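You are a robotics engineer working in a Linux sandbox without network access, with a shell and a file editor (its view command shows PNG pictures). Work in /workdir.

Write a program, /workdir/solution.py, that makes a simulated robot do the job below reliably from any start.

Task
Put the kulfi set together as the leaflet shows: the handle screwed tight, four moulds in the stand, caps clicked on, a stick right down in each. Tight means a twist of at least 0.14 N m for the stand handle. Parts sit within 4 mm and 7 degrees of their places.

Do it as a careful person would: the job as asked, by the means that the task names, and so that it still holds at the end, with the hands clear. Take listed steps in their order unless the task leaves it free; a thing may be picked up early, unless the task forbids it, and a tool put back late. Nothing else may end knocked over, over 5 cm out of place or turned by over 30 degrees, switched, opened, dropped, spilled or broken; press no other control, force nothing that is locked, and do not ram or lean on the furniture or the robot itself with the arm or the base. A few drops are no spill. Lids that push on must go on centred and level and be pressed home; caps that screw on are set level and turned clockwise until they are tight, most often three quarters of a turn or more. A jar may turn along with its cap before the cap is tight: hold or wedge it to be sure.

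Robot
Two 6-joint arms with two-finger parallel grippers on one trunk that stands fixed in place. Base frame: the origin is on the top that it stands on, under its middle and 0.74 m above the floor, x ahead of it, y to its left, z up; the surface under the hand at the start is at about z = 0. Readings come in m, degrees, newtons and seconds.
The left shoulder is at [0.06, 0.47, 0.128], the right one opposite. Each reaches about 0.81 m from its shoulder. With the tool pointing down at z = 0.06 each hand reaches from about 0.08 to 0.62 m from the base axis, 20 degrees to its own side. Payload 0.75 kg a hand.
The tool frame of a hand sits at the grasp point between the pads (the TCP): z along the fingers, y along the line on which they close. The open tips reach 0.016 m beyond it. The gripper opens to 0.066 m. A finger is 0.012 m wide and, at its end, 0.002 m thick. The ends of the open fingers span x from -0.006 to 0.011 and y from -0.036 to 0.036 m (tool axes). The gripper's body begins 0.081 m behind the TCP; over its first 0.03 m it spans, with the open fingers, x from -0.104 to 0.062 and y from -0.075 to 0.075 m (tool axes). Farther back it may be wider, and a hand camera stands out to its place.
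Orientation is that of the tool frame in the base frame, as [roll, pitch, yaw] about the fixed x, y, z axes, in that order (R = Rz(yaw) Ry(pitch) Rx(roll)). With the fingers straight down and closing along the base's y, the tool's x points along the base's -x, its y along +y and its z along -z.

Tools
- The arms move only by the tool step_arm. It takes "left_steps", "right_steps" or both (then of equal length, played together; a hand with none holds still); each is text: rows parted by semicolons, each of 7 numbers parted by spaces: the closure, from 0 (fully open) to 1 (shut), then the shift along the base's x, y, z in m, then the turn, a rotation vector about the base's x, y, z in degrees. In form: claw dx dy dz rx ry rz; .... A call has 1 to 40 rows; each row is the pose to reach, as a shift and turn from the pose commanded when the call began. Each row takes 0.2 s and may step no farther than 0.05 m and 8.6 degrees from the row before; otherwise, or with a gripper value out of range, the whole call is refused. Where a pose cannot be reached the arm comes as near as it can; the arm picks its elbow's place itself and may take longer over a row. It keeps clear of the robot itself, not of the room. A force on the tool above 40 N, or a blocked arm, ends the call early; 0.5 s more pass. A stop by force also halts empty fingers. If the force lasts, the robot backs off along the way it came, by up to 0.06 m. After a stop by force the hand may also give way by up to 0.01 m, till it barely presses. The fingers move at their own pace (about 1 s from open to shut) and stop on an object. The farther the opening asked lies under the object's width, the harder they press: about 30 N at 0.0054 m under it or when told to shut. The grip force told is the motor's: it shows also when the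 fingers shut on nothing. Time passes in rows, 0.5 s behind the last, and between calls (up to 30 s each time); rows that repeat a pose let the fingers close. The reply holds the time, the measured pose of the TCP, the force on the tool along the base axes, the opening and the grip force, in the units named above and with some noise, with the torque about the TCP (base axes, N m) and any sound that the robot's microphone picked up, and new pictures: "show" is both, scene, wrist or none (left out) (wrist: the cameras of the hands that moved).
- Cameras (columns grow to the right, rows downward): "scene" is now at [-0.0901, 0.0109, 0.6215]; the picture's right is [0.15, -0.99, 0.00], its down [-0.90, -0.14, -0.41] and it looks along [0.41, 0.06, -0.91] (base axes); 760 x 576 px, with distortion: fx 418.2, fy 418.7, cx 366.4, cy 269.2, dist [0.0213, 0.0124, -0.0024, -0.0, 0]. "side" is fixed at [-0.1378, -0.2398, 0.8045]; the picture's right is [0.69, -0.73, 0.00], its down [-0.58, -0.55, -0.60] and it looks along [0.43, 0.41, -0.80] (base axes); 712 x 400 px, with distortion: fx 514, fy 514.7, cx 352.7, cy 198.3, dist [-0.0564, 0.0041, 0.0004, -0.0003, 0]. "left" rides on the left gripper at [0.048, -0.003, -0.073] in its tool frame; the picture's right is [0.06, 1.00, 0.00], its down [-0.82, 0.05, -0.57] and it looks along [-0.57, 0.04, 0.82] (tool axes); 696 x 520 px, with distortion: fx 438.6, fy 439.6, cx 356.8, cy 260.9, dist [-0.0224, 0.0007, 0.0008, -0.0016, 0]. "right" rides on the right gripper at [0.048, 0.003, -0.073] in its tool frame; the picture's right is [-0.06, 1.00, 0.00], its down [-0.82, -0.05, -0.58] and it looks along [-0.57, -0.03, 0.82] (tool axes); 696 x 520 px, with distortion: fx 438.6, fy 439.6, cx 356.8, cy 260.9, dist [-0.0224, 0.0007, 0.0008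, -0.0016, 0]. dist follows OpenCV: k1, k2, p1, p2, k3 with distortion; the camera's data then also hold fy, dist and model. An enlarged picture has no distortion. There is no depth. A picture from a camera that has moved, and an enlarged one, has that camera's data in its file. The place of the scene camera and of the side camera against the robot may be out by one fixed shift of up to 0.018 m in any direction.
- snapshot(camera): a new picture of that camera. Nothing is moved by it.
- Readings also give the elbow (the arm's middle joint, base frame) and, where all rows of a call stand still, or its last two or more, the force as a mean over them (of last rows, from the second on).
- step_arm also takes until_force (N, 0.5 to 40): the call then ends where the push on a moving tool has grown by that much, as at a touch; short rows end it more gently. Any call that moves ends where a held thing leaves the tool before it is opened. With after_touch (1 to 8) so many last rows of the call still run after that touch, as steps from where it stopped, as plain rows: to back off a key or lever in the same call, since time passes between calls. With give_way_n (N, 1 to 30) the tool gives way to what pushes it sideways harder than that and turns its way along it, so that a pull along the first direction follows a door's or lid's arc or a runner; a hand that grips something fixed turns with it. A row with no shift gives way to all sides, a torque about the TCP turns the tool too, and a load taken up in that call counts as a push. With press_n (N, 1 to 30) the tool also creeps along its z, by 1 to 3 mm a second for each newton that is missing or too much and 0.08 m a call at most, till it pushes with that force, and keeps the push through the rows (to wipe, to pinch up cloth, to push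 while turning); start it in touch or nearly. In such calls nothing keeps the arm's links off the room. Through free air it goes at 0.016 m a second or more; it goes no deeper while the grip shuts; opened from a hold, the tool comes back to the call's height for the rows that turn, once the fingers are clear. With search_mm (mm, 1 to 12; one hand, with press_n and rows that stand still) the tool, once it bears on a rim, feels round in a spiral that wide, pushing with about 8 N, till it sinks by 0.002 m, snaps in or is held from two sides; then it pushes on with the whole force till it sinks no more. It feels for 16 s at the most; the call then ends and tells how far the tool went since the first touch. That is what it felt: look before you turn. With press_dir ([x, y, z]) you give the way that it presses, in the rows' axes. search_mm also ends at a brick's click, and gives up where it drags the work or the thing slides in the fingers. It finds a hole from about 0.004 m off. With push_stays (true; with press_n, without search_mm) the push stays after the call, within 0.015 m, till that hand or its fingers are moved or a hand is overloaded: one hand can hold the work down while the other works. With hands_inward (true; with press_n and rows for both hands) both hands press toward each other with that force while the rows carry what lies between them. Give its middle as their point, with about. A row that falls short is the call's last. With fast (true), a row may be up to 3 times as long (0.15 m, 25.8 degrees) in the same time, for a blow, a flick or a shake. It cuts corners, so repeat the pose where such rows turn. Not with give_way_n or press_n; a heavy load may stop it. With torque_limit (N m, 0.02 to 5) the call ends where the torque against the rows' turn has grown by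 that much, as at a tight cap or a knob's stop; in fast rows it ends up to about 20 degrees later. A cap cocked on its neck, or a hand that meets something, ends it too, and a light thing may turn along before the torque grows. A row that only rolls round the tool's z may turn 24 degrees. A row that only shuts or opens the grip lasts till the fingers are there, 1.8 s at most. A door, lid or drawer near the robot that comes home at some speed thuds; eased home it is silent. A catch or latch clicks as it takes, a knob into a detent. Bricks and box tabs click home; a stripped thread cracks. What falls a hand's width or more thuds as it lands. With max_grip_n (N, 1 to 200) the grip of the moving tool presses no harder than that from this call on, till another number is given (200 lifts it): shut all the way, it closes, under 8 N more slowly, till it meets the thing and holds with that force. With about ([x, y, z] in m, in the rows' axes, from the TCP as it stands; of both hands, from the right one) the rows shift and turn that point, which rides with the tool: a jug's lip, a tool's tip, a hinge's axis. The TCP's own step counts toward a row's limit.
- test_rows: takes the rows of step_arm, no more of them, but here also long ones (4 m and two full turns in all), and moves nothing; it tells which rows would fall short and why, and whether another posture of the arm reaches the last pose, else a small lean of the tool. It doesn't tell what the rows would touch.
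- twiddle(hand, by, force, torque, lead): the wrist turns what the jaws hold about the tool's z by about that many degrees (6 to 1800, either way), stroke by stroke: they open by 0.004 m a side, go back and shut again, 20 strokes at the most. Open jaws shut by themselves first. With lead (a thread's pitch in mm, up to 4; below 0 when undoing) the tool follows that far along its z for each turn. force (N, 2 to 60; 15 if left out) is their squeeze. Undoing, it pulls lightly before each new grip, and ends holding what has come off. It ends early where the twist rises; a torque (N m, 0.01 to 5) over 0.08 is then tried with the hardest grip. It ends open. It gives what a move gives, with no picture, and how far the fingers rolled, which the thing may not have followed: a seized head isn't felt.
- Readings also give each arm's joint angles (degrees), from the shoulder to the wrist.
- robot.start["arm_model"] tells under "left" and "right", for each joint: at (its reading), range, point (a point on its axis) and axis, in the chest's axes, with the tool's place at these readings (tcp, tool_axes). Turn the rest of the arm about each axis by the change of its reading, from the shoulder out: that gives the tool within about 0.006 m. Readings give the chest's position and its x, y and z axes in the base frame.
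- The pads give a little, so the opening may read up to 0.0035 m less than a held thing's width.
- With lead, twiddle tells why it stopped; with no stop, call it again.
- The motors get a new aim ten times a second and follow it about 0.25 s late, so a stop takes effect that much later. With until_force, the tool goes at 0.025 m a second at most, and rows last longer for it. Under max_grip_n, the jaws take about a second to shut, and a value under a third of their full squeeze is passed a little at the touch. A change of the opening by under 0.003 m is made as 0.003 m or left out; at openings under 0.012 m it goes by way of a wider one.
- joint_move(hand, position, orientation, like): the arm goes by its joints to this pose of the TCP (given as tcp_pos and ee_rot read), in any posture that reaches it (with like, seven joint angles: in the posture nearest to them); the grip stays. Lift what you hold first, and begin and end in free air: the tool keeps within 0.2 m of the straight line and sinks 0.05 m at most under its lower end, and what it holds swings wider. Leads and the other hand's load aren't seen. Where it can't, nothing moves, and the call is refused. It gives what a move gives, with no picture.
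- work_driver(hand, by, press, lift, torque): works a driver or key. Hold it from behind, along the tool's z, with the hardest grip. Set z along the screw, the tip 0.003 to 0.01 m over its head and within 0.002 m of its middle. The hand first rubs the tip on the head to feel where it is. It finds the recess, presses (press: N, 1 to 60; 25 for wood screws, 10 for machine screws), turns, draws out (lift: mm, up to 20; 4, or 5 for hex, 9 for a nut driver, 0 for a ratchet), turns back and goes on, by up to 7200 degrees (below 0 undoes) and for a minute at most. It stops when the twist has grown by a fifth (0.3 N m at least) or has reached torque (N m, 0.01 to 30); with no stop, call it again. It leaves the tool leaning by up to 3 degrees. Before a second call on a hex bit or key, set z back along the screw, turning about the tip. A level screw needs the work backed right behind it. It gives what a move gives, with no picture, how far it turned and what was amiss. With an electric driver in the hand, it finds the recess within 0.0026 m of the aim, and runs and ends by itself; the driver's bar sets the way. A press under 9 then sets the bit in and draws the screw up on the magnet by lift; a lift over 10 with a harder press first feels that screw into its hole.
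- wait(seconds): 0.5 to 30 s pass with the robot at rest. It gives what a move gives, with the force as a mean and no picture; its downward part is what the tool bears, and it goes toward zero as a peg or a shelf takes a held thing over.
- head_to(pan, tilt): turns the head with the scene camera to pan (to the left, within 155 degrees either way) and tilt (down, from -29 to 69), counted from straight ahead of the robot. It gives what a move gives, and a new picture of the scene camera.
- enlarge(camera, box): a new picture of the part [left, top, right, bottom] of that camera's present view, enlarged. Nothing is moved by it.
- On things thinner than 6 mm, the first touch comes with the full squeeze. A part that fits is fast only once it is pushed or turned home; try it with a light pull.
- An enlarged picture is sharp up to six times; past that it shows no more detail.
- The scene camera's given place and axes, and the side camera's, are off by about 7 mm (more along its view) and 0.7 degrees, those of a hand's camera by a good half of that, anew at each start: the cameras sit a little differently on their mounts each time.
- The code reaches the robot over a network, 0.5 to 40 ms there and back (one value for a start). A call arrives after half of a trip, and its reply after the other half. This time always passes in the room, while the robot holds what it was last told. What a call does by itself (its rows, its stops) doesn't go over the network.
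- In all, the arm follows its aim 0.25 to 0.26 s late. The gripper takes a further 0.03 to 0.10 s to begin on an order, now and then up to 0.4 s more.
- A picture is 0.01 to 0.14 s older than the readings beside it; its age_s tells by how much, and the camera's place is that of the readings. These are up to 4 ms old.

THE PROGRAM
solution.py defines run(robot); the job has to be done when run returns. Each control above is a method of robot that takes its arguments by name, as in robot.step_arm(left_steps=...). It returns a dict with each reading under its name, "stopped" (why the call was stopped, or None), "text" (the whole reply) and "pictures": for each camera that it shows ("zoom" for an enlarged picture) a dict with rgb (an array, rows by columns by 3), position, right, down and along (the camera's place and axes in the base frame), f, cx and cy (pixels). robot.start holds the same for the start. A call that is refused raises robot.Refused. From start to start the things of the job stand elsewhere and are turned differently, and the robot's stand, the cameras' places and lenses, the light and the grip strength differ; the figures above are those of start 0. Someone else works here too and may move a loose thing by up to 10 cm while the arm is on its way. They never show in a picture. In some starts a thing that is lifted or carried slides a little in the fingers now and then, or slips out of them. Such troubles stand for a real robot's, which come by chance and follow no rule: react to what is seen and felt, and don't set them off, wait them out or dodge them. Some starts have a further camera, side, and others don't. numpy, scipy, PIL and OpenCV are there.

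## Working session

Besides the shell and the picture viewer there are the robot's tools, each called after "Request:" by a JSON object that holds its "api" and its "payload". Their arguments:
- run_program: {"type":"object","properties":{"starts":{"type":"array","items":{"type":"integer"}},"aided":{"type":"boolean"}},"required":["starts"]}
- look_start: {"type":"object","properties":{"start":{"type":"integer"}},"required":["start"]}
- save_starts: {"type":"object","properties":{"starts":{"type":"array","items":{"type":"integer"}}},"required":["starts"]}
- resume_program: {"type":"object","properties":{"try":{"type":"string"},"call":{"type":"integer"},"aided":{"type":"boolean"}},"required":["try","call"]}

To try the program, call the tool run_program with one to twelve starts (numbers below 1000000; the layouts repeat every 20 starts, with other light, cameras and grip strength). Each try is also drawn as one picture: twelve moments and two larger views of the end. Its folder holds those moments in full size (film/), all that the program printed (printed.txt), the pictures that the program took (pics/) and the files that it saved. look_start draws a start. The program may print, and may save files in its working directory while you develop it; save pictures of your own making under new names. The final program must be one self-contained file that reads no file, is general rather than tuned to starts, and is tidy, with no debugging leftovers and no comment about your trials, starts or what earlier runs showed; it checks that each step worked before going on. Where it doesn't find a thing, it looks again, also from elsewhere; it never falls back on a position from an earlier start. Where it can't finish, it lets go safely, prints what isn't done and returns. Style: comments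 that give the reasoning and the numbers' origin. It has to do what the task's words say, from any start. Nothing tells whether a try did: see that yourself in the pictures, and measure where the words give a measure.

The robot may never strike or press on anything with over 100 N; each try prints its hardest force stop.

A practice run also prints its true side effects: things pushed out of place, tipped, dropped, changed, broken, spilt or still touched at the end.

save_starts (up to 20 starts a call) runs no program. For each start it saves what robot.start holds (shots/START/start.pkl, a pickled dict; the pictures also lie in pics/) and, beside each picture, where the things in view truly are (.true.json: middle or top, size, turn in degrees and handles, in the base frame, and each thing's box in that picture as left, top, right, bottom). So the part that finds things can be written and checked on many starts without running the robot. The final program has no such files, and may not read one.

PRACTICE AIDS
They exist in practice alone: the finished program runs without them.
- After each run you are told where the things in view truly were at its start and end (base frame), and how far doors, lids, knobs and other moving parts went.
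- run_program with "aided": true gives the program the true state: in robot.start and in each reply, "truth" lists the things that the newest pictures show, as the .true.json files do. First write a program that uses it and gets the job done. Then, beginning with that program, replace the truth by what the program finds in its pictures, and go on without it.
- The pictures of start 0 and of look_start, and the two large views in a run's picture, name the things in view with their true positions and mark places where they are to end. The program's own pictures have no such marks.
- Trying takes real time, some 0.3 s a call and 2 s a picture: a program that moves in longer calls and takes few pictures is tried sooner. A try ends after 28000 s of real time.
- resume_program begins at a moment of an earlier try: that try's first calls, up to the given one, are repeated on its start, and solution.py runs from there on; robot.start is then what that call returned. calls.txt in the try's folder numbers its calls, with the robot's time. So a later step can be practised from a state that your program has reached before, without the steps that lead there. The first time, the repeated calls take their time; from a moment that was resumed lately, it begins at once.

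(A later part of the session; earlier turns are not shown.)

```bash
cd /workdir && cat src/p4_sense.py src/p5_find.py
```

```text
# ---------------------------------------------------------------------------------------------
# The head's camera
# ---------------------------------------------------------------------------------------------

class Head:
    """The head is turned to the table once and then left alone, so one calibration serves."""

    def __init__(self, link):
        self.link = link
        self.whole = View(link.call('head_to', pan=0, tilt=52)['pictures']['scene'])

    def enlarged(self, middle, half):
        half = np.minimum(half, self.whole.size / 2)
        middle = np.clip(middle, half, self.whole.size - half)
        box = [int(round(value)) for value in (*(middle - half), *(middle + half))]
        return self.link.call('enlarge', camera='scene', box=box)['pictures']['zoom']

    def close_up(self, point, radius):
        half = max(radius / self.whole.pixel_size(point), self.whole.size[1] / 12)
        half = half * self.whole.size / self.whole.size[1]
        return View(self.enlarged(self.whole.pixels(point), half), self.whole.T)

    def panorama(self):
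        """The table in one sharp picture, pieced together from six enlarged ones."""
        f, size = 2.8 * self.whole.f[0], (self.whole.size * (2.8, 1.8)).astype(int)
        total, weights = 0, 1e-6
        for middle in itertools.product((0.18, 0.5, 0.82), (0.345, 0.655)):
            tile = self.enlarged(middle * self.whole.size, 0.18 * self.whole.size)
            scale = f / tile['f']
            warp = np.c_[scale * np.eye(2), size / 2 - scale * np.array([tile['cx'], tile['cy']])]
            rows, columns = (np.minimum(np.arange(n), np.arange(n)[::-1]) for n in tile['rgb'].shape[:2])
            weight = cv2.warpAffine(np.outer(rows, columns).astype(np.float32), warp, tuple(map(int, size)))[..., None]
            total += weight * cv2.warpAffine(tile['rgb'], warp, tuple(map(int, size)), flags=cv2.INTER_CUBIC)
            weights += weight
        view = View({'rgb': total / weights, 'f': f, 'cx': size[0] / 2, 'cy': size[1] / 2}, self.whole.T)
        view.masked = weights[..., 0] < 200     # the blank margin and the tiles' outermost pixels
        return view

    def calibrate(self, stand):
        """Moves the camera to where it sees the stand in the place that the arms found for it."""
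        view = self.close_up(stand.centre(), 0.1)
        guess = search(view, STAND, [stand.T @ spin(a * DEG) for a in (-3, 0, 3)], 150, level=False)[0][1]
        trust = belief(15 * MM, 15 * MM, 0.7 * DEG, 0.7 * DEG, pivot=view.T[:3, 3] - stand.T[:3, 3])
        seen, share = fit([view], STAND, guess, trust, expected=stand.T, blurs=(8, 6, 4, 3, 2, 1.5, 1, 1))
        if share < 0.55:
            raise Trouble('the head does not see the stand where the hands saw it')
        self.whole.T = stand.T @ inv(seen) @ self.whole.T


# ---------------------------------------------------------------------------------------------
# Calibration of the arms: the stand, seen from many postures, has to come out in one place
# ---------------------------------------------------------------------------------------------

FINGERTIPS = np.array([4, 0, 10]) * MM
SIGHTING_ERROR = np.repeat([0.4 * MM, 0.15 * DEG], 3)


def viewpoints(room, arm, target, count):
    """Postures that show the target to the hand's camera and tell the joints' errors apart best."""
    towards, postures = heading_of(target - arm.shoulder), []
    for _ in range(4000):
        heading, tilt, roll, distance = room.random.uniform([-50, 0, -110, 0.17], [50, 60, 110, 0.27])
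        R = hand_axes(towards + heading * DEG, tilt * DEG) @ rot(roll * DEG * Z)
        sight = R @ rot(-25 * DEG * Y) @ Z     # passes between the open fingertips
        q = arm.solve(pose(R, target - distance * sight - R @ arm.given_mount[:3, 3]))
        # The arm is not yet calibrated, so it keeps three times the usual room.
        if sight[2] < -0.5 and q is not None and room.clearance(arm, q, OPEN)[0] > 3 * WIDE:
            postures.append(q)
            if len(postures) == 60:
                break
    if len(postures) < count:
        return postures
    postures = np.array(postures)
    cameras = [arm.true_chain(postures, e)[0] @ arm.mount(e) @ shift(0.2 * Z)
               for e in np.r_[[np.zeros(len(ERROR_SIZES))], np.diag(ERROR_SIZES)]]
    effects = np.array([[gap(A, B) for A, B in zip(cameras[0], moved)] for moved in cameras[1:]])
    effects = np.r_[effects, np.eye(6)[:, None].repeat(len(postures), axis=1) * 0.05] / SIGHTING_ERROR
    told = np.einsum('inj,knj->nik', effects, effects)
    known, chosen = np.eye(len(effects)), []
    for _ in range(count):
        chosen.append(np.linalg.slogdet(known + told)[1].argmax())
        known, told[chosen[-1]] = known + told[chosen[-1]], 0
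    return min(itertools.permutations(postures[chosen]),
               key=lambda order: np.abs(np.diff(order, axis=0)).max(axis=1).sum())


def stand_seen(view, T):
    """The stand's pose in a picture from a camera that may be some degrees out; None if it isn't there."""
    guesses = [shift(depth * view.T[:3, 2]) @ T @ spin(turn * DEG)
               for turn in (-8, -4, 0, 4, 8) for depth in (-0.015, 0, 0.015)]
    trust = belief(30 * MM, 30 * MM, 8 * DEG, 8 * DEG)
    fits = [fit([view], STAND, guess, trust, blurs=(8, 6, 4, 3, 2, 1.5, 1, 1))
            for _, guess in search(view, STAND, guesses, 160, level=False)[:2]]
    return max((result for result in fits if result[1] > 0.6), key=second, default=[None])[0]


def fingertips_seen(arm, views):
    """The fingertips in the camera's frame: in the mean of some pictures only the fingers are sharp."""
    mean = View({'rgb': np.mean([view.rgb for view in views], axis=0), 'f': views[0].f[0], 'fy': views[0].f[1],
                 'cx': views[0].c[0], 'cy': views[0].c[1]}, arm.given_mount)
    fingers = finger_edges(arm.opening())
    trust = belief(4 * MM, 4 * MM, 0.3 * DEG, 0.3 * DEG, pivot=arm.given_mount[:3, 3])
    guesses = [T for _, T in search(mean, fingers, [shift(z * MM * Z) for z in range(-9, 10, 3)], 60)]
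    tool, share = max((fit([mean], fingers, T, trust, np.eye(4), blurs=(10, 7, 5, 3, 2, 1.5, 1)) for T in guesses[:3]),
                      key=second)
    return place(inv(arm.given_mount) @ tool, FINGERTIPS) if share > 0.5 else None


def solve_errors(arms, stand, sightings, fingertips):
    """Fits both arms' errors and the stand's place to all sightings; returns each one's misfit."""
    count = len(ERROR_SIZES)

    def stand_pose(x):
        return shift([*(x[-3:-1] * 20 * MM), 0]) @ stand.T @ spin(x[-1] * 3 * DEG)

    def misfits(x):
        rows = []
        for arm, errors in zip(arms, x[:-3].reshape(2, count) * ERROR_SIZES):
            if sightings[arm]:
                q, seen = map(np.array, zip(*sightings[arm]))
                T = arm.true_chain(q, errors)[0] @ arm.mount(errors) @ seen @ inv(stand_pose(x))
                rows.append(np.c_[place(T, stand.centre()) - stand.centre(),
                                  Rotation.from_matrix(T[:, :3, :3]).as_rotvec()] / SIGHTING_ERROR)
        return np.concatenate(rows)

    def residuals(x):
        tips = [(place(inv(arm.mount(errors)), FINGERTIPS) - fingertips[arm]) / (0.3 * MM)
                for arm, errors in zip(arms, x[:-3].reshape(2, count) * ERROR_SIZES) if fingertips.get(arm) is not None]
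        return np.r_[misfits(x).ravel(), np.ravel(tips), x]

    x = least_squares(residuals, np.r_[np.ravel([arm.errors / ERROR_SIZES for arm in arms]), 0, 0, 0],
                      loss='soft_l1', f_scale=2.5, xtol=1e-4).x
    result = np.abs(misfits(x)).max(axis=1)
    arms[0].errors, arms[1].errors = x[:-3].reshape(2, count) * ERROR_SIZES
    stand.T = stand_pose(x)
    return result


# ---------------------------------------------------------------------------------------------
# Finding things on the table: colour tells roughly where, edges tell exactly what and how
# ---------------------------------------------------------------------------------------------

def lying(height, slope=0):
    """On its side along x, its foot's middle at this height (mm) and its axis rising by the slope."""
    return pose(rot((90 - slope) * DEG * Y), height * MM * Z)


def stands_up(T):
    return abs(T[2, 2]) > 0.95


def each_way(rests, degrees):
    return [spin(a * DEG) @ T for T in rests for a in ([0] if stands_up(T) else degrees)]


def leaning(shape, slope):
    """With its lower end on the ground and its axis rising by the slope."""
    return lifted(lying(0, slope), -place(lying(0, slope), shape.skin)[:, 2].min())


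def turned_about(point, vector):
    return shift(point) @ pose(rot(vector)) @ shift(-point)


# The ways in which a part can come to rest on a flat top follow from its profile.
RESTS = {'handle': [np.eye(4), lying(9.5, 2.3)], 'mould': [lying(11, 7), np.eye(4), lying(88, -90)],
         'cap': [np.eye(4), lying(23.8), lying(22, -90)], 'stick': [lying(2.5)]}
LIES = {kind: each_way(rests, range(0, 360, 10)) for kind, rests in RESTS.items()}
LIES['stick'] = each_way(RESTS['stick'], range(0, 180, 4))
LIES['stand'] = [spin(a * DEG) for a in range(0, 360, 10)]
LIES['cap tray'] = LIES['mould tray'] = [spin(a * DEG) for a in range(-32, 33, 4)]
LIES['leaflet'] = each_way([lying(3, 60)], range(-21, 22, 3))
# A part that was dropped may also have come to lean on something.
LEANS = {kind: each_way([leaning(SHAPES[kind], slope) for slope in slopes], range(0, 360, step))
         for kind, slopes, step in (('handle', (-45, -20, 25, 50), 10), ('mould', (-45, -20, 30, 55), 12),
                                    ('cap', (-64, 35, 65), 30), ('stick', (15, 35, 60), 5))}
# Each thing's own colour comes first, then those of what it may carry or show inside.
COLOURS = {'cap tray': ('wood', 'red'), 'mould tray': ('wood', 'steel'), 'stand': ('steel', 'red'),
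           'handle': ('black',), 'mould': ('steel', 'black'), 'cap': ('red',), 'stick': ('wood',)}


def colour_cues(view, ground):
    """Where the picture has each colour. Judging against the table takes out light and colour cast."""
    table = view.pixels(ground[ground[:, 2] == 0])
    table = table[view.inside(table)].astype(int)
    if len(table) < 20:
        raise Trouble('the table is out of sight')
    red, green, blue = np.moveaxis((view.rgb + 1) / np.median(view.rgb[table[:, 1], table[:, 0]], axis=0), 2, 0)
    cues = {'steel': (blue > 1.07 * red) & (green > 0.3), 'red': red > 1.9 * green, 'black': red < 0.3,
            'wood': (red > 1.25 * blue) & (red < 1.9 * green)}
    return {colour: cue & ~view.masked for colour, cue in cues.items()}


def places_by_colour(view, shape, rests, ground, cue, count):
    """For each way to rest, the few places where the shape would cover most of the cue."""
    # Only a patch of about the shape's size counts, not a whole wall of that colour.
    near, wide = (cv2.blur(cue.astype(np.float32), (int(size / view.pixel_size(ground.mean(axis=0))) | 1,) * 2)
                  for size in (GRID, 3 * shape.size))
    cue = near - wide
    skin = shape.skin[np.linspace(0, len(shape.skin) - 1, 23).astype(int)]
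    for rest in rests:
        rest = shift(-place(rest, shape.middle) * (1, 1, 0)) @ rest
        pixels = view.pixels(ground[:, None] + place(rest, shape.middle + 0.9 * (skin - shape.middle)))
        cover = cv2.remap(cue, pixels.astype(np.float32), None, cv2.INTER_NEAREST).mean(axis=1)
        for _ in range(count):
            best = cover.argmax()
            if cover[best] > 0.1:
                yield shift(ground[best]) @ rest
            cover[np.linalg.norm(ground - ground[best], axis=1) < 35 * MM] = 0


def recognise(view, shape, T, others=(), across=10 * MM):
    """Fits a thing that rests about as T says: its height and slope hold, its place and turn less."""
    trust = belief(across, 3 * MM, 2 * DEG, 8 * DEG, pivot=T[:3, :3] @ shape.middle)
    return fit([view], shape, T, trust, others=others, blurs=(6, 4, 3, 2, 1.5, 1))


def find(view, shape, guesses, reach, others, count):
    """Slides the guesses up to `reach` and fits the likeliest: (pose, share), best first."""
    if not guesses:
        return []
    pixels = reach / view.pixel_size(np.mean(guesses, axis=0)[:3, 3])
    found, tried = [], []
    for _, T in search(view, shape, guesses, pixels, others, shrink=4 if shape.size > 120 * MM else 2):
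        middle = place(T, shape.middle)
        if sum(np.linalg.norm(middle - other) < 25 * MM for other in tried) < 4 and len(tried) < 4 * count + 8:
            tried.append(middle)
            found.append(recognise(view, shape, T, others, min(reach, 10 * MM)))
    return sorted(found, key=second, reverse=True)
```

```bash
cd /workdir && cat src/p6_cell.py
```

```text
# ---------------------------------------------------------------------------------------------
# The work cell: getting about, and knowing what is where
# ---------------------------------------------------------------------------------------------

COUNTS = {'leaflet': 1, 'cap tray': 1, 'mould tray': 1, 'stand': 1, 'handle': 1, 'mould': 4, 'cap': 4, 'stick': 4}
# The share of a thing's edges that a picture has to show: midway between true and chance fits.
SURE = {'leaflet': 0.5, 'cap tray': 0.5, 'mould tray': 0.5, 'stand': 0.58, 'handle': 0.6, 'mould': 0.62,
        'cap': 0.58, 'stick': 0.55}


def levelled(view, shape, T, others=()):
    """The pose of a thing that stands flat on the table, from a looser fit."""
    middle = place(T, shape.middle)
    T = on_table(shift(view.on_level(view.pixels(middle), shape.middle[2]) - middle) @ T)
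    return fit([view], shape, T, belief(10 * MM, 0.01 * MM, 0.01 * DEG, 5 * DEG), others=others, blurs=(3, 2, 1.5))[0]


def sits_on(T, seat, shape):
    """Whether a part is in its seat. Until they are driven home, caps and handle rest 3 to 5 mm high."""
    off = place(T, shape.middle) - place(seat, shape.middle)
    return np.hypot(*off[:2]) < 6 * MM and abs(off[2]) < 7 * MM and angle_between(T[:3, 2], Z) < 7 * DEG


class Cell:
    def __init__(self, robot):
        self.link = Link(robot)
        self.arms = Arm(self.link, 'left'), Arm(self.link, 'right')
        self.room = Room(self.arms)
        self.head = None
        self.calibrated = False
        self.overview = None    # the head's latest picture of the whole table
        self.earlier = None     # the last such picture in which all things were accounted for
        self.homes = []         # the things as they were in it
        self.ghosts = []        # things that a picture seemed to show, and a closer one did not

    def go(self, arm, q, margin=WIDE):
        """Only one arm is out at a time."""
        self.park(self.room.other(arm))
        arm.travel(self.room.route(arm, q, margin))

    def park(self, arm):
        if np.abs(arm.rest_posture() - arm.joints()).max() > 8 * DEG:
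            arm.travel(self.room.route(arm, arm.rest_posture(), 2 * WIDE))
            arm.anchor()

    def begin(self):
        """Nothing has been seen yet, so each arm draws in and up before it swings aside."""
        for arm in self.arms:
            arm.travel([arm.rest_posture(heading_of(arm.tool()[:3, 3] - arm.shoulder)), arm.rest_posture()])
            arm.anchor()
        self.head = Head(self.link)

    def head_view(self, point=None, radius=None):
        view = self.head.panorama() if point is None else self.head.close_up(point, radius)
        for arm in self.arms:
            arm.mask(view)
        return view

    # -- finding things

    def survey(self):
        """Looks over the table afresh: first where things were or belong, then everywhere."""
        room = self.room
        view = self.overview = self.head_view()
        if self.earlier is not None:
            # Ten grey levels are well above the grain, which the blur has taken down further.
            view.changed = np.abs(cv2.blur(view.rgb - self.earlier, (3, 3))).max(axis=2) > 10
        loose = [part for part in room.parts if not part.arm and part.seat is None]
        room.parts = room.besides(*loose)
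        known = [part for part in loose if not part.stray and not any(map(part.is_like, self.homes))] + self.homes
        for kind in COUNTS:
            if kind == 'stand':
                self.find_stand(view)
                continue
            self.seek(view, kind, [part.T for part in known if part.kind == kind and part.seat is None])
            if kind not in SEATS and not room.all(kind):
                raise Trouble(f'the {kind} is not to be seen')
        if (self.calibrated and len(room.parts) == sum(COUNTS.values())
                and not any(part.stray or part.arm for part in room.parts)):
            self.earlier, self.homes = view.rgb, [copy.copy(part) for part in room.parts]

    def candidates(self, view, kind, shape, hints):
        """Where the picture shows this kind of thing, the likeliest first; `hints` are lists of guesses."""
        others = [] if kind == 'stand' else self.room.parts
        hinted = [found for guesses in hints for found in find(view, shape, guesses, 4 * MM, others, 1)[:1]]
        note('hinted', kind, *[f'{share:.2f} {ps(T)}' for T, share in hinted])
        yield from (T for T, share in sorted(hinted, key=second, reverse=True) if share > SURE[kind] + 0.08)
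        # A poorer fit has to hold its own against the rest of the picture, though with a head start.
        found = [(T, share + 0.08) for T, share in hinted if share > SURE[kind]]
        found += self.search_all_over(view, kind, shape, others)
        note('searched', kind, *[f'{share:.2f} {ps(T)}' for T, share in found[:6]])
        yield from (T for T, share in sorted(found, key=second, reverse=True) if share > SURE[kind])

    def search_all_over(self, view, kind, shape, others):
        ground = self.room.ground()
        if kind not in COLOURS:
            coarse = ground[(np.round(ground[:, :2] / GRID) % 6 == 0).all(axis=1)]
            return find(view, shape, [shift(spot) @ T for spot in coarse for T in LIES[kind]], 4 * GRID, others, 1)
        cues = colour_cues(view, ground)
        cue = np.any([cues[colour] for colour in COLOURS[kind]], axis=0)
        # A stick has the trays' colour: on them it shows only as a change.
        by_change = kind in SEATS and view.changed is not None
        if by_change:
            cue &= view.changed
        for part in others:
            alike = part.kind in COLOURS and COLOURS[part.kind][0] in COLOURS[kind]
            if alike and not (by_change and part.kind not in SEATS):
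                cue &= ~view.silhouette(place(part.T, part.shape.skin), 4)
        missing = max(1, COUNTS[kind] - len(self.room.all(kind)))
        rests = LIES[kind] + (LEANS.get(kind, []) if self.homes else [])
        guesses = list(places_by_colour(view, shape, rests, ground, cue, missing + 2))
        # What is mostly hidden has so few edges that they may all be found by chance.
        return [(T, share) for T, share in find(view, shape, guesses, 2 * GRID, others, missing)
                if view.shows(place(T, shape.skin), others).mean() > 0.35]

    def find_stand(self, view):
        room, shape = self.room, self.room.assembly()
        hints = [[room.stand.T @ T for T in LIES['stand']]] if room.stand else []
        T = next(self.candidates(view, 'stand', shape, hints), None)
        if T is None:
            room.parts += [room.stand] if room.stand else []
            raise Trouble('the stand is not to be seen')
        room.stand = room.stand or Part('stand', T)
        room.move_stand(levelled(view, shape, T))
        room.parts.append(room.stand)
        # What is loose on the stand and in plain view has to be there still.
        for part in room.seated():
            if not part.fast and not (part.kind == 'mould' and room.on_seat('cap', part.seat)):
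                T, share = recognise(view, part.shape, part.T, room.besides(part), 2 * MM)
                note('seated', part.kind, part.seat, round(share, 2), gs(part.T, T))
                if 0 < share < SURE[part.kind] - 0.1:
                    room.parts.remove(part)

    def seek(self, view, kind, last_seen=()):
        """Adds the things of this kind that the picture shows, until none is missing."""
        room, shape = self.room, SHAPES[kind]
        if len(room.all(kind)) == COUNTS[kind]:
            return
        seats = {seat: room.seat_pose(kind, seat) for seat in room.free_seats(kind)} if kind in SEATS else {}
        hints = [*room.holders(kind), *last_seen, *seats.values()]
        for T in self.candidates(view, kind, shape, [[T] for T in hints]):
            part = Part(kind, levelled(view, shape, T) if 'tray' in kind else T)
            if any(np.linalg.norm(part.centre() - other.centre()) < 25 * MM for other in room.all(kind)):
                continue
            if kind in SEATS and (self.homes or room.holders(kind)):
                if any(map(part.is_like, self.ghosts)) or not self.is_borne_out(part):
                    note('rejected', kind, ps(T))
                    continue
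                part.stray = None if any(part.is_like(Part(kind, hint)) for hint in hints) else view
            part.seat = next((seat for seat in seats if sits_on(T, seats[seat], shape)), None)
            note('seek', kind, ps(T), part.seat, 'stray' if part.stray else '')
            room.parts.append(part)
            if len(room.all(kind)) == COUNTS[kind]:
                return

    def is_borne_out(self, part):
        """A part is where it was before, or else the head's picture has changed wherever it would show.

        That tells it from the trays' rims and from the drawings on the leaflet.
        """
        view, shape = self.overview, part.shape
        if view.changed is None or any(map(part.is_like, self.homes)):
            return True
        points = place(part.T, shape.middle + 0.7 * (shape.skin - shape.middle))
        shown = view.shows(points, self.room.parts)
        return shown.mean() < 0.3 or view.at(view.changed, points[shown]).mean() > 0.4

    def nearest_arm(self, point):
        return min(self.arms, key=lambda arm: np.linalg.norm(point - arm.shoulder))

    def look_around(self, kind):
        """Searches the table with the hands' cameras, first round the stand, which hides the most."""
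        room = self.room
        spots = np.array(list(itertools.product((0.14, 0.31, 0.48), (-0.4, -0.2, 0, 0.2, 0.4), [0])))
        for spot in sorted(spots, key=lambda spot: np.linalg.norm(spot - room.stand.centre() - 0.06 * X)):
            arm = self.nearest_arm(spot)
            for q in viewpoints(room, arm, spot, 1):
                self.go(arm, q)
                self.seek(arm.look(), kind)
            if any(part.seat is None for part in room.all(kind)):
                return
        self.earlier, self.ghosts = None, []    # it may have been ruled out wrongly
        raise Trouble(f'a {kind} is nowhere to be seen')

    def examine(self, part):
        """A stray may lean on something in any way, so it is fitted freely to pictures from three sides."""
        room, shape, middle = self.room, part.shape, part.centre()
        arm, others, views = self.nearest_arm(middle), room.besides(part), [part.stray]
        for q in viewpoints(room, arm, middle, 2):
            self.go(arm, q)
            views.append(arm.look())
        # The first picture left open how far off the part is, and how it slopes towards that camera.
        ray = unit(middle - views[0].T[:3, 3])
        across = unit(np.cross(ray, part.T[:3, 2]))
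        guesses = [shift(depth * MM * ray) @ turned_about(middle, slope * DEG * across) @ part.T
                   for depth in range(-60, 41, 10) for slope in range(-60, 61, 10)]
        guesses = [T for T in guesses if place(T, shape.skin)[:, 2].min() > -10 * MM]
        likeliest = [T for view in views[1:] for _, T in search(view, shape, guesses, 14, others, level=False)[:5]]
        trust = belief(10 * MM, 10 * MM, 10 * DEG, 10 * DEG, pivot=middle - part.T[:3, 3])
        T, share = max((fit(views, shape, T, trust, others=others, blurs=(8, 6, 4, 3, 2, 1.5))
                        for T in [part.T, *likeliest]), key=second)
        note('examined', part.kind, round(share, 2), ps(part.T), ps(T), place(T, shape.middle)); tell_truth(self)
        if share < 0.55:
            self.ghosts.append(part)
            raise Trouble(f'what looked like a {part.kind} is none')
        part.T, part.stray = T, None

    def watch_stand(self):
        """Follows small shifts of the stand with the head."""
        room, shape = self.room, self.room.assembly()
        view = self.head_view(place(room.stand.T, shape.middle), 0.11)
        held = [part for part in room.parts if part.arm]
        T, share = recognise(view, shape, room.stand.T, held)
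        T = levelled(view, shape, T, held)
        moved = np.linalg.norm(gap(room.stand.T, T)[:3])
        note('watch stand', round(share, 2), gs(room.stand.T, T))
        if share < SURE['stand'] or moved > 8 * MM:
            raise Trouble('the stand is not where it was')
        room.move_stand(T)
        return moved

    # -- calibration

    def calibrate(self):
        room, stand = self.room, self.room.stand
        self.watch_stand()
        as_seen = stand.T
        sightings, fingertips = {arm: [] for arm in self.arms}, {}
        try:
            for arm in self.arms:
                views = []
                for q in viewpoints(room, arm, stand.centre(), 7):
                    self.go(arm, q, 2.5 * WIDE)
                    self.link.call('wait', seconds=0.5)
                    views.append(arm.look())
                    T = stand_seen(views[-1], stand.T)
                    if T is not None:
                        sightings[arm].append((arm.joints(), inv(views[-1].T) @ T))
                        solve_errors(self.arms, stand, sightings, fingertips)
                if len(sightings[arm]) < 5:
                    raise Trouble(f'the {arm.side} hand does not see the stand')
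                fingertips[arm] = fingertips_seen(arm, views)
            self.park(arm)
            misfits = solve_errors(self.arms, stand, sightings, fingertips)
            note('calibration', misfits.round(1), fingertips.values(), stand.T[:3, 3], [(arm.errors / ERROR_SIZES).round(1) for arm in self.arms])
            found, stand.T = stand.T, as_seen
            if self.watch_stand() > 1.5 * MM or np.median(misfits) > 4:
                raise Trouble('the stand has moved while the arms were being calibrated on it')
            stand.T = found
            self.head.calibrate(stand)
        except Trouble:
            for arm in self.arms:
                arm.errors = np.zeros(len(ERROR_SIZES))
            raise
        self.calibrated = True
        room.parts = [stand]    # all else was placed by a camera that has now been moved
```

```bash
cd /workdir && cat src/p7_hands.py
```

```text
# ---------------------------------------------------------------------------------------------
# Taking hold of parts and setting them down
# ---------------------------------------------------------------------------------------------

class Grip:
    """A hold across a part's axis at this height (mm), the fingers leaning by `tilt` from that axis.

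    `pad` is the spot between the pads that is put on the axis. The hand looks before it grips, and
    withdraws afterwards, from `back` mm away.
    """

    def __init__(self, height, tilt, width, play=16, pad=(4.3, 0, 9), back=70):
        self.pad = np.array(pad) * MM
        self.in_hand = shift(self.pad) @ inv(pose(hand_axes(0, tilt * DEG), height * MM * Z))
        self.width, self.opening = width * MM, min((width + play) * MM, OPEN)
        self.back = shift(-back * MM * Z)
        self.axial = tilt == 0
        self.by_tips = pad[2] > 12
        self.spoilt = False     # set on a hold that is no good for putting the part into its seat

    def tool(self, T, near):
        """The tool's pose for a part at T. The part is round: of all sides, the one nearest to `near`."""
        R = (inv(T) @ near @ self.in_hand)[:3, :3]
        return T @ spin(np.arctan2(R[1, 0] - R[0, 1], R[0, 0] + R[1, 1])) @ inv(self.in_hand)


# Straight down on the knob, on the wrist's own axis, so that rolling the hand turns the handle.
KNOB = Grip(111, 0, 27.4, pad=(0, 0, 0), back=35)
# Grips with steep tilts serve to right a part that has fallen over.
GRIPS = {'handle': [KNOB, Grip(111, 20, 27.4), Grip(111, 45, 27.4), Grip(80, 60, 10), Grip(70, 90, 10)],
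         'mould': [Grip(72, 30, 39), Grip(72, 45, 39), Grip(62, 60, 37), Grip(62, 75, 37), Grip(50, 90, 34), Grip(44, 135, 33)],
         'cap': [Grip(12.3, tilt, 47.6, play=13) for tilt in (20, 35, 50)]
         + [Grip(7, tilt, 47.6, play=13) for tilt in (-135, 142)],
         'stick': [Grip(120, tilt, 5) for tilt in (45, 60, 75)]
         + [Grip(height, tilt, 5, play=11, pad=(x, 0, z)) for height, tilt, x, z in (
             (118, 90, 4.3, 13), (118, 65, 2, 14), (90, 90, 4.3, 13), (67, 90, 4.3, 13))]}
# The fingertips' lower corners on a cap's top, one each side of its boss.
PRESSES = [Grip(14, tilt, 27, play=0, pad=(9.3, 0, 15), back=50) for tilt in (15, 30, 45)]
RING_GRIPS = [Grip(48, tilt, 44.6) for tilt in (20, 40)]
LIFT = 45 * MM                  # frees a stick from its hole, 32 mm deep, and a mould from its cradle


class Hands(Cell):
    def stance(self, arm, T, grip, lift=LIFT, spare=()):
        """The best side from which to hold a part at T, to lift or lower it: the cost and the tool's pose."""
        if stands_up(T) and grip in GRIPS['stick'] and grip.by_tips and lift == LIFT:
            return np.inf, None
        # A part that lies is taken from above, or nearly so.
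        spins = np.arange(0, 360, 10) if abs(T[2, 2]) > 0.6 else np.array([0, -20, 20, -40, 40])
        spins = spins * DEG + (0 if stands_up(T) else heading_of(-T[2, :3]) - heading_of(grip.in_hand[2, :3]))

        def cost(tool):
            lowest = lifted(tool, 2.5 * MM * grip.by_tips)      # these fingertips are meant to touch down
            rate = self.room.rate(arm, [tool @ grip.back, lowest, lifted(tool, lift)], grip.opening, spare)
            thin = grip.width < 6 * MM and stands_up(T)
            return rate + self.poor_view(arm, T, tool, lift) if thin and rate < np.inf else rate

        tools = [T @ spin(angle) @ inv(grip.in_hand) for angle in spins]
        return min(((cost(tool), tool) for tool in tools), key=first)

    def poor_view(self, arm, T, tool, lift):
        """The cost of other sticks in line with this one, and of hiding a lifted stick's tip from the head."""
        in_line = sum(abs(place(inv(tool), stick.centre())[1]) < 15 * MM for stick in self.room.all('stick')
                      if not stick.arm and 25 * MM < np.linalg.norm(stick.T[:3, 3] - T[:3, 3]) < 0.11)
        if lift == LIFT:
            return 1.5 * in_line
        centres, radii = arm.balls(arm.reach(lifted(tool, lift)), 0)
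        tip, eye = lifted(T, lift)[:3, 3], self.head.whole.T[:3, 3]
        ray = tip + np.outer(np.arange(30, 330, 8) * MM, unit(eye - tip))
        free = min((cdist(ray, centres[0]) - radii).min(), self.room.distance(ray).min())
        return 0.5 * in_line + 8 * np.clip(1 - free / (12 * MM), 0, 1)

    def sight(self, arm, part, turns=(0,)):
        """A resting part's pose as this hand's camera sees it."""
        view, others = arm.look(), self.room.besides(part)
        trust = belief(6 * MM, 2 * MM, 2 * DEG, 8 * DEG, pivot=part.centre() - part.T[:3, 3])
        slid = search(view, part.shape, [part.T @ spin(turn * DEG) for turn in turns], 50, others)
        T, share = max((fit([view], part.shape, T, trust, others=others, blurs=(8, 6, 4, 3, 2, 1.5, 1))
                        for T in [part.T] + [T for _, T in slid[:2]]), key=second)
        note('sight', part.kind, round(share, 2), gs(part.T, T))
        if share < 0.5:
            part.seat = None
            raise Trouble(f'the {part.kind} is not where it was')
        return T

    def approach(self, arm, part, grip):
        """Brings the open fingers up to a grip, looking on the way; returns the tool's pose for it."""
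        arm.jaws(grip.opening)
        for _ in range(3):
            cost, tool = self.stance(arm, part.T, grip, spare=[part])
            if cost == np.inf:
                break
            self.go(arm, arm.reach(tool @ grip.back))
            for back in (grip.back, shift(-22 * MM * Z)):
                if back is not grip.back:
                    arm.way_out = tool @ grip.back
                    arm.glide(tool @ back)
                was = part.centre()
                try:
                    part.T = self.sight(arm, part)
                except Trouble:
                    self.ghosts.append(copy.copy(part))
                    raise
                tool = grip.tool(part.T, tool)
                if np.linalg.norm(part.centre() - was) > 8 * MM:
                    self.withdraw(arm)
                    break
            else:
                arm.glide(tool @ shift(-10 * MM * Z), 0.03)
                arm.settle(tool @ shift(-10 * MM * Z), grip.pad)
                return tool
        raise Trouble(f'the {arm.side} hand cannot get at the {part.kind}')

    def withdraw(self, arm):
        way_out, arm.way_out = arm.way_out, None
        if way_out is not None:
            arm.glide(way_out)

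    def close_in(self, arm, tool, grip, name):
        """Goes the last bit to a grip and shuts the fingers on it."""
        arm.glide(tool, 0.02)
        if grip.by_tips:
            # Something this thin is only caught with the fingertips right down on what it lies on.
            arm.press(7, tool)
            arm.relax()
        else:
            arm.settle(tool, grip.pad, 1.5 * MM)
        if np.linalg.norm(place(tool, grip.pad) - place(arm.tool(), grip.pad)) > 6 * MM:
            raise Trouble(f'the fingers are blocked on their way to the {name}')
        arm.jaws(0)
        note('gripped', name, arm.opening(), gs(tool, arm.tool()))
        # The pads give, so the opening may read up to 3.5 mm less than the width.
        if not max(grip.width - 5 * MM, 1.2 * MM) < arm.opening() < grip.width + 3 * MM:
            closed_to = arm.opening()
            arm.jaws(grip.opening)
            raise Trouble(f'the fingers closed to {closed_to / MM:.0f} mm on the {name}')

    def take(self, arm, part, grip):
        self.close_in(arm, self.approach(arm, part, grip), grip, part.kind)
        arm.held, part.arm, part.grip, part.seat = part, arm, copy.copy(grip), None
        # The pads have drawn the part, or the hand, onto their middle plane.
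        T = inv(arm.tool()) @ part.T
        on_axis = T[:3, 3] + (grip.pad - T[:3, 3]) @ T[:3, 2] * T[:3, 2]
        part.grip.in_hand = (shift(on_axis * (1, 0, 1)) @ pose(swing(T[:3, 2], T[:3, 2] * (1, 0, 1)))
                             @ shift(-on_axis) @ T)
        gripped = arm.tool()
        arm.way_out = lifted(gripped, LIFT)
        self.withdraw(arm)
        self.inspect(arm)
        if part.grip.spoilt:
            arm.glide(gripped, 0.03)
            self.let_go(arm)
            raise Trouble(f'the {part.kind} cannot be made out in the fingers')

    def holds(self, arm):
        return arm.held is not None and arm.opening() > 0.25 * arm.held.grip.width

    def inspect(self, arm):
        """Measures how the part lies in the hand, for it may have slid."""
        part, tool = arm.held, arm.tool()
        if not self.holds(arm):
            raise Trouble(f'the {part.kind} has slipped from the fingers')
        view, expected, pad = arm.look(), tool @ part.grip.in_hand, place(tool, part.grip.pad)
        # Between flat pads a part can only slide in their plane and turn about their normal.
        trust = belief(3 * MM, 0.7 * MM, 1 * DEG, 5 * DEG, tool[:3, [2, 0, 1]], pad - expected[:3, 3])
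        fits = [fit([view], part.shape, expected, trust, blurs=blurs) for blurs in ((3, 2, 1.5), (12, 8, 6, 4, 3, 2, 1.5))]
        # If it is not plainly there, it is sought near by, and then as far off as the pads can hold it.
        for enough, drops, turns in ((0.68, (-14, -7, 0, 7), (-14, 0, 14)),
                                     (0.58, range(-28, 15, 7), range(-70, 71, 14))):
            if max(fits, key=second)[1] < enough:
                slid = [shift(drop * MM * expected[:3, 2]) @ expected for drop in drops]
                slid = [turned_about(pad, turn * DEG * tool[:3, 1]) @ T for T in slid for turn in turns]
                tried = [fit([view], part.shape, T, trust, blurs=(8, 6, 4, 3, 2, 1.5)) for T in slid]
                fits += [(T, share - 0.05) for T, share in tried]
        T, share = max(fits, key=second)
        note('in hand', part.kind, round(share, 2), gs(part.grip.in_hand, inv(tool) @ T), arm.opening())
        part.grip.spoilt |= share < 0.45
        part.T = expected if share < 0.45 else T
        part.grip.in_hand = inv(tool) @ part.T

    def carry(self, arm, goal, hover):
        """Takes the held part to this height above its goal."""
        cost, tool = self.stance(arm, goal, arm.held.grip, hover)
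        if cost == np.inf:
            raise Trouble(f'the {arm.held.kind} lies badly in the fingers')
        self.go(arm, arm.reach(lifted(tool, hover)))

    def lower(self, arm, goal, entry, axis=Z):
        """Lowers the held part from `entry` above its goal till it bears; False if it is stopped short.

        The arm is soft, so a stage of 16 mm can't press with more than about 10 N.
        """
        grip = arm.held.grip
        tool, foot = grip.tool(goal, arm.tool()), grip.in_hand[:3, 3]
        arm.glide(shift(entry * axis) @ tool, 0.03)
        arm.settle(shift(entry * axis) @ tool, foot)
        for height in np.linspace(entry, 3 * MM, int(entry / (16 * MM)) + 2)[1:]:
            arm.glide(shift(height * axis) @ tool, 0.02)
            note('down', round(height / MM), gs(shift(height * axis) @ tool, arm.tool()))
            if place(arm.tool(), foot)[2] - goal[2, 3] > height + 8 * MM:
                return False
        arm.press(8, shift(3 * MM * axis) @ tool)
        arm.relax()
        note('landed', gs(tool, arm.tool()))
        return place(arm.tool(), foot)[2] - goal[2, 3] < 6.7 * MM

    def let_go(self, arm):
        part, grip = arm.held, arm.held.grip
        part.T = arm.tool() @ grip.in_hand
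        arm.held = part.arm = part.grip = None
        arm.way_out = arm.tool() @ grip.back
        arm.jaws(grip.opening)
        self.withdraw(arm)

    def set_down(self, arm, goal):
        """Puts the held part on the bare table, to be taken up by another grip or the other hand."""
        part = arm.held
        self.carry(arm, goal, LIFT)
        arm.way_out = arm.tool()
        self.inspect(arm)
        self.lower(arm, goal, 14 * MM)
        self.let_go(arm)
        part.T = self.sight(arm, part)
```

```bash
cd /workdir && cat src/p8_job.py
```

```text
# ---------------------------------------------------------------------------------------------
# The job
# ---------------------------------------------------------------------------------------------

# Heights above its seat (mm): at which a part's foot is 4 to 6 mm short of the stud, ring, rim or
# hole that it has to meet, and at which it hovers for a look before that.
ENTRY = {'handle': 13, 'mould': 56, 'cap': 15, 'stick': 101}
HOVER = {'handle': 30, 'mould': 65, 'cap': 38, 'stick': 109}
RELAY = 6       # what setting a part down on the way costs, on the scale of Room.rate


class Job(Hands):
    def work(self):
        """Works until a fresh look shows everything in place, or setbacks come with no progress between."""
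        setbacks, least_left = 0, np.inf
        while setbacks < 10:
            try:
                self.take_stock()
                if not self.left_to_do():
                    return
                kind = next(iter(self.left_to_do()))
                for _ in range(24):
                    self.next_step(kind)
                    if kind not in self.left_to_do():
                        break
            except Trouble as trouble:
                print(f'Looking again: {trouble}.')
                note('TROUBLE', trouble); tell_truth(self)
            left = sum(self.left_to_do().values())
            setbacks, least_left = 0 if left < least_left else setbacks + 1, min(left, least_left)
        self.give_up()

    def left_to_do(self):
        left = {kind: len(seats) - sum(part.seat is not None and (part.fast or kind in ('mould', 'stick'))
                                       for part in self.room.all(kind)) for kind, seats in SEATS.items()}
        return {kind: count for kind, count in left.items() if count}

    def clear_hands(self):
        """Takes both hands out of the work; a part that is still held comes along."""
        for arm in self.arms:
            if arm.held:
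                arm.jaws(0)     # if the part is gone, the fingers now shut
            if arm.held and not self.holds(arm):
                self.room.parts.remove(arm.held)
                arm.held = None
            if arm.way_out is not None and not arm.held and arm.closure == 1:
                arm.jaws(arm.opening() + 14 * MM)
            self.withdraw(arm)
        for arm in self.arms:
            self.park(arm)

    def take_stock(self):
        if self.head is None:
            self.begin()
        self.clear_hands()
        self.survey()
        if not self.calibrated:
            self.calibrate()
            self.survey()
        compare(self); checkpoint(self, f"{STATE['n']}")

    def give_up(self):
        try:
            for arm in self.arms:
                if self.holds(arm):
                    rests = [shift(spot) @ T for spot in self.free_spots() for T in LIES[arm.held.kind][::3]]
                    self.set_down(arm, min(rests, key=lambda T: self.stance(arm, T, arm.held.grip)[0]))
            self.clear_hands()
        except Trouble as trouble:
            print(f'Stopping here: {trouble}.')
        print('Not done:', ', '.join(f'{count} x {kind}' for kind, count in self.left_to_do().items()) or 'the last check')

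    def next_step(self, kind):
        room = self.room
        held = next((arm.held for arm in self.arms if arm.held), None)
        stray = next((part for part in room.parts if part.stray), None)
        loose = next((part for part in room.all(kind) if part.seat is not None and not part.fast), None)
        if held:
            self.bring(held.kind)
        elif stray:
            self.examine(stray)
        elif kind == 'handle' and not any(self.reaches_knob(arm, room.stand.T) for arm in self.arms):
            self.drag_stand()
        elif kind == 'handle' and loose:
            self.screw(loose)
        elif kind == 'cap' and loose:
            self.click(loose)
        elif all(part.seat is not None for part in room.all(kind)):
            self.look_around(kind)
        else:
            self.bring(kind)
        checkpoint(self, f"{STATE['n']}")

    # -- planning

    def free_spots(self):
        """A few places on the bare table, with room round them and near to both arms."""
        spots = self.room.ground()
        spots = spots[(spots[:, 2] == 0) & (spots[:, 0] > 0.115)]
        merit = (4 * self.room.distance(spots + 10 * MM * Z, table=False).clip(max=0.075)
                 - cdist(spots, [arm.shoulder for arm in self.arms]).max(axis=1))
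        chosen = []
        for _ in range(3):
            chosen.append(spots[merit.argmax()])
            merit[np.linalg.norm(spots - chosen[-1], axis=1) < 60 * MM] = -np.inf
        return chosen

    def plan(self, kind):
        """The cheapest way to get one more part of this kind into a seat, if need be by way of the table.

        Returns the cost and the first move: part, its pose, arm and grip, then a seat or a pose on the table.
        """
        room = self.room
        parts = [part for part in room.all(kind) if part.seat is None]
        held = [part for part in parts if part.arm]
        # What lies askew on the stand is in the way of the rest.
        parts = held or [part for part in parts if np.hypot(*(part.centre() - room.stand.centre())[:2]) < 76 * MM] or parts
        holds = list(itertools.product(self.arms, GRIPS[kind])) + [(part.arm, part.grip) for part in held]

        def costs(T, holds, lift=LIFT, spare=()):
            return {(arm, grip): self.stance(arm, T, grip, lift, spare)[0] for arm, grip in holds}

        onward = dict.fromkeys(holds, (np.inf, None))

        def offer(costs, extra, goal):
            for hold, cost in costs.items():
                onward[hold] = min(onward[hold], (cost + extra, goal), key=first)

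        fit_to_seat = [(arm, grip) for arm, grip in holds if (grip.axial or kind != 'handle') and not grip.spoilt]
        for seat in room.free_seats(kind):
            offer(costs(room.seat_pose(kind, seat), fit_to_seat, HOVER[kind] * MM, parts if len(parts) == 1 else ()), 0, seat)
        if held:
            starts = [(part, part.T, {(part.arm, part.grip): 0}) for part in held]
        else:
            # A stick is the same at both ends.
            flipped = [(part, part.T @ lying(135, -90)) for part in parts if kind == 'stick' and not stands_up(part.T)]
            starts = [(part, T, costs(T, holds, spare=[part])) for part, T in [(part, part.T) for part in parts] + flipped]

        def best():
            return min(((cost + onward[hold][0], part, T, *hold, onward[hold][1])
                        for part, T, options in starts for hold, cost in options.items()), key=first)

        if best()[0] > 2 * RELAY:
            rests = [shift(spot - place(T, SHAPES[kind].middle) * (1, 1, 0)) @ T
                     for spot in self.free_spots() for T in each_way(RESTS[kind], range(0, 360, 30))]
            for T, options in 2 * [(T, costs(T, holds)) for T in rests]:
                offer(options, RELAY + min(cost + onward[hold][0] for hold, cost in options.items()), T)
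        return best()

    def bring(self, kind):
        cost, part, T, arm, grip, goal = self.plan(kind)
        note('PLAN', kind, round(cost, 1), ps(T), arm.side, round(np.degrees(np.arccos(-grip.in_hand[2, 2]))), goal if isinstance(goal, int) else goal is not None and ps(goal))
        if cost == np.inf:
            raise Trouble(f'no hand can bring a {kind} to the stand')
        if not arm.held:
            part.T = T
            self.take(arm, part, grip)
        if isinstance(goal, int):
            self.put_in(arm, goal)
        else:
            self.set_down(arm, goal)

    # -- the steps

    def put_in(self, arm, seat):
        part, room = arm.held, self.room
        hover = HOVER[part.kind] * MM
        self.carry(arm, room.seat_pose(part.kind, seat), hover)
        above, snaps = arm.tool(), self.link.snaps
        for misses in range(4):
            arm.way_out = above
            self.inspect(arm)
            if part.grip.spoilt:
                raise Trouble(f'the {part.kind} cannot be made out in the fingers')
            goal = self.aim(arm, seat)
            # After a miss, the same aim would miss again.
            aside = shift(room.random.normal(size=3) * (1, 1, 0) * min(misses, 1.5) * MM)
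            if self.lower(arm, aside @ goal, ENTRY[part.kind] * MM, goal[:3, 2]):
                break
            self.withdraw(arm)
        else:
            part.grip.spoilt = True
            raise Trouble(f'the {part.kind} does not go in')
        self.let_go(arm)
        # Now and then a cap snaps home as it is set down, and then it needs no other check.
        part.fast = part.kind == 'cap' and self.link.snaps > snaps
        if not part.fast:
            part.T = self.sight(arm, part)
            note('placed', gs(goal, part.T))
            if not sits_on(part.T, goal, part.shape):
                raise Trouble(f'the {part.kind} sits askew')
        part.seat, part.T = seat, room.seat_pose(part.kind, seat)

    def aim(self, arm, seat):
        """Where the held part has to go. Part and target are taken from one camera, whose errors so cancel."""
        part, room = arm.held, self.room
        if part.kind == 'handle':
            T = self.sight(arm, room.stand)
            room.move_stand(on_table(T))
            return shift(place(T, 63 * MM * Z) - 9 * MM * Z)
        if part.kind == 'cap':
            return self.sight(arm, room.on_seat('mould', seat)) @ shift(78 * MM * Z)
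        if part.kind == 'mould':
            self.watch_stand()
            return room.seat_pose('mould', seat)
        # The hand's camera does not see a stick's tip, but the head does.
        cap, tool = room.on_seat('cap', seat), arm.tool()
        view = self.head_view(place(cap.T, 40 * MM * Z), 45 * MM)
        blurs = (14, 10, 7, 5, 3, 2, 1.5)
        T, share = fit([view], CAP, cap.T, belief(4 * MM, 0.1 * MM, 1 * DEG, 1 * DEG), others=room.besides(cap), blurs=blurs)
        note('cap by head', round(share, 2), gs(cap.T, T))
        if share < 0.5:
            raise Trouble('the stand is not where it was')
        hole, foot = place(T, 15 * MM * Z), room.seat_pose('stick', seat)[:3, 3]
        pad = place(tool, part.grip.pad) - part.T[:3, 3]
        trust = belief(2 * MM, 2 * MM, 0.5 * DEG, 3 * DEG, tool[:3, [2, 0, 1]], pad) + belief(1, 1.5 * MM, 1, 1)
        turned = [turned_about(part.T[:3, 3] + pad, a * DEG * tool[:3, 1]) @ part.T for a in (0, -3, 3, -6, 6)]
        T, share = max((fit([view], STICK, T, trust, part.T, room.besides(part), blurs) for T in turned),
                       key=second)
        note('stick by head', round(share, 2), gs(part.T, T))
        if share > 0.5:
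            part.T, part.grip.in_hand = T, inv(tool) @ T
        return pose(swing(Z, hole - foot), foot)

    def best_hold(self, part, grips):
        cost, arm, grip = min(((self.stance(arm, part.T, grip, spare=[part])[0], arm, grip)
                               for arm in self.arms for grip in grips), key=first)
        if cost == np.inf:
            raise Trouble(f'no hand can get at the {part.kind}')
        return arm, grip

    def click(self, cap):
        """Presses a cap home with the fingertips, harder step by step, until it is heard to snap."""
        arm, grip = self.best_hold(cap, PRESSES)
        snaps = self.link.snaps
        tool = self.approach(arm, cap, grip)
        arm.glide(lifted(tool, 4 * MM), 0.02)
        arm.settle(lifted(tool, 4 * MM), grip.pad)
        for force in range(12, 37, 4):
            reply = arm.press(force, tool)
            note('press', force, gs(tool, arm.tool()), reply['stopped'], extra(reply), reply[arm.side + '_contact_force'])
            if self.link.snaps > snaps or reply['stopped'] or tool[2, 3] - arm.tool()[2, 3] > 9 * MM:
                break
        arm.relax()
        self.withdraw(arm)
        if self.link.snaps > snaps:
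            cap.fast, cap.T = True, self.room.seat_pose('cap', cap.seat)
        else:
            self.pull(cap)

    def pull(self, cap):
        """Lifts a cap that was not heard to snap. If its mould comes along, it is fast and goes back."""
        room, seat = self.room, cap.seat
        mould, home = room.on_seat('mould', seat), room.seat_pose('cap', seat)
        arm, grip = self.best_hold(cap, GRIPS['cap'])
        self.take(arm, cap, grip)
        view, others = arm.look(), room.besides(mould)
        stays, comes = (recognise(view, MOULD, T, others, 2 * MM)[1] for T in (mould.T, cap.T @ inv(home) @ mould.T))
        note('pull', round(stays, 2), round(comes, 2))
        if comes > stays:
            self.lower(arm, home, LIFT - 5 * MM)
            self.let_go(arm)
            cap.seat, cap.fast, cap.T = seat, True, home

    def reaches_knob(self, arm, stand):
        """Whether the hand can come straight down on the handle, with some reach to spare."""
        towards = heading_of(stand[:3, 3] - arm.shoulder)
        return arm.solve(pose(hand_axes(towards, 0), stand[:3, 3] + 0.225 * Z)) is not None

    def screw(self, handle):
        """Turns the handle by strokes of 300 degrees, some five in all, until the twist rises."""
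        room = self.room
        arm = min(self.arms, key=lambda arm: self.stance(arm, handle.T, KNOB, 0, [handle])[0])
        arm.glide(self.approach(arm, handle, KNOB), 0.02)
        for stroke in range(12):
            arm.roll(-160 * DEG)
            idle = arm.roll(-148 * DEG)     # the wrist's own friction
            stand = self.sight(arm, room.stand, range(0, 90, 6))
            room.move_stand(on_table(stand))
            self.close_in(arm, KNOB.tool(shift(stand[:3, 3] + 56 * MM * Z), arm.tool()), KNOB, 'handle')
            # Bearing down keeps the stand from turning along; much harder, the fingers slide down the knob.
            force, twists = np.clip(2 * stroke - 2, 8, 14), []
            for angle in range(-125, 151, 25):
                twists.append(arm.roll(angle * DEG, force) - idle)
                # 0.14 N m is asked for; the reading is good to some hundredths.
                handle.fast = len(twists) > 1 and min(twists[-2:]) > 0.2
                if handle.fast:
                    break
            note('stroke', stroke, idle, np.round(twists, 2), ps(stand))
            arm.relax()
            arm.jaws(KNOB.opening)
            if handle.fast:
                room.move_stand(on_table(self.sight(arm, room.stand, range(0, 90, 6))))
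                handle.T = room.seat_pose('handle', 0)
                arm.way_out = arm.tool() @ KNOB.back
                return self.withdraw(arm)
        raise Trouble('the handle does not get tight')

    def drag_stand(self):
        """Slides the stand by one of its rings, by as little as brings its stud under a hand."""
        room, stand = self.room, self.room.stand
        offsets = sorted(itertools.product(range(-120, 121, 15), range(-120, 121, 15), [0]), key=np.linalg.norm)
        for offset in np.array(offsets) * MM:
            way = np.concatenate([place(stand.T, STAND.skin) + t * offset for t in (0.25, 0.5, 0.75, 1)])
            if (any(self.reaches_knob(arm, shift(offset - 8 * MM * unit(offset)) @ stand.T) for arm in self.arms)
                    and room.distance(way, [stand, *room.seated()], table=False).min() > 4 * MM):
                break
        else:
            raise Trouble('there is no free place for the stand within reach')
        rings = [stand.T @ shift([x * MM, y * MM, 0]) for x, y in RINGS]
        cost, tool, arm, grip = min(((*self.stance(arm, T, grip, 0), arm, grip) for arm in self.arms
                                     for grip in RING_GRIPS for T in rings), key=first)
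        if cost == np.inf:
            raise Trouble('no hand can get at the stand')
        arm.jaws(grip.opening)
        self.go(arm, arm.reach(tool @ grip.back))
        self.watch_stand()
        arm.way_out = tool @ grip.back
        self.close_in(arm, tool, grip, 'stand')
        start = arm.tool()
        arm.way_out = None
        try:
            arm.glide(shift(offset) @ start, 0.03)
        finally:
            room.move_stand(on_table(arm.tool() @ inv(start) @ stand.T))
            arm.way_out = arm.tool() @ grip.back
        arm.relax()
        arm.jaws(grip.opening)
        self.withdraw(arm)
        self.watch_stand()


def run(robot):
    Job(robot).work()
```

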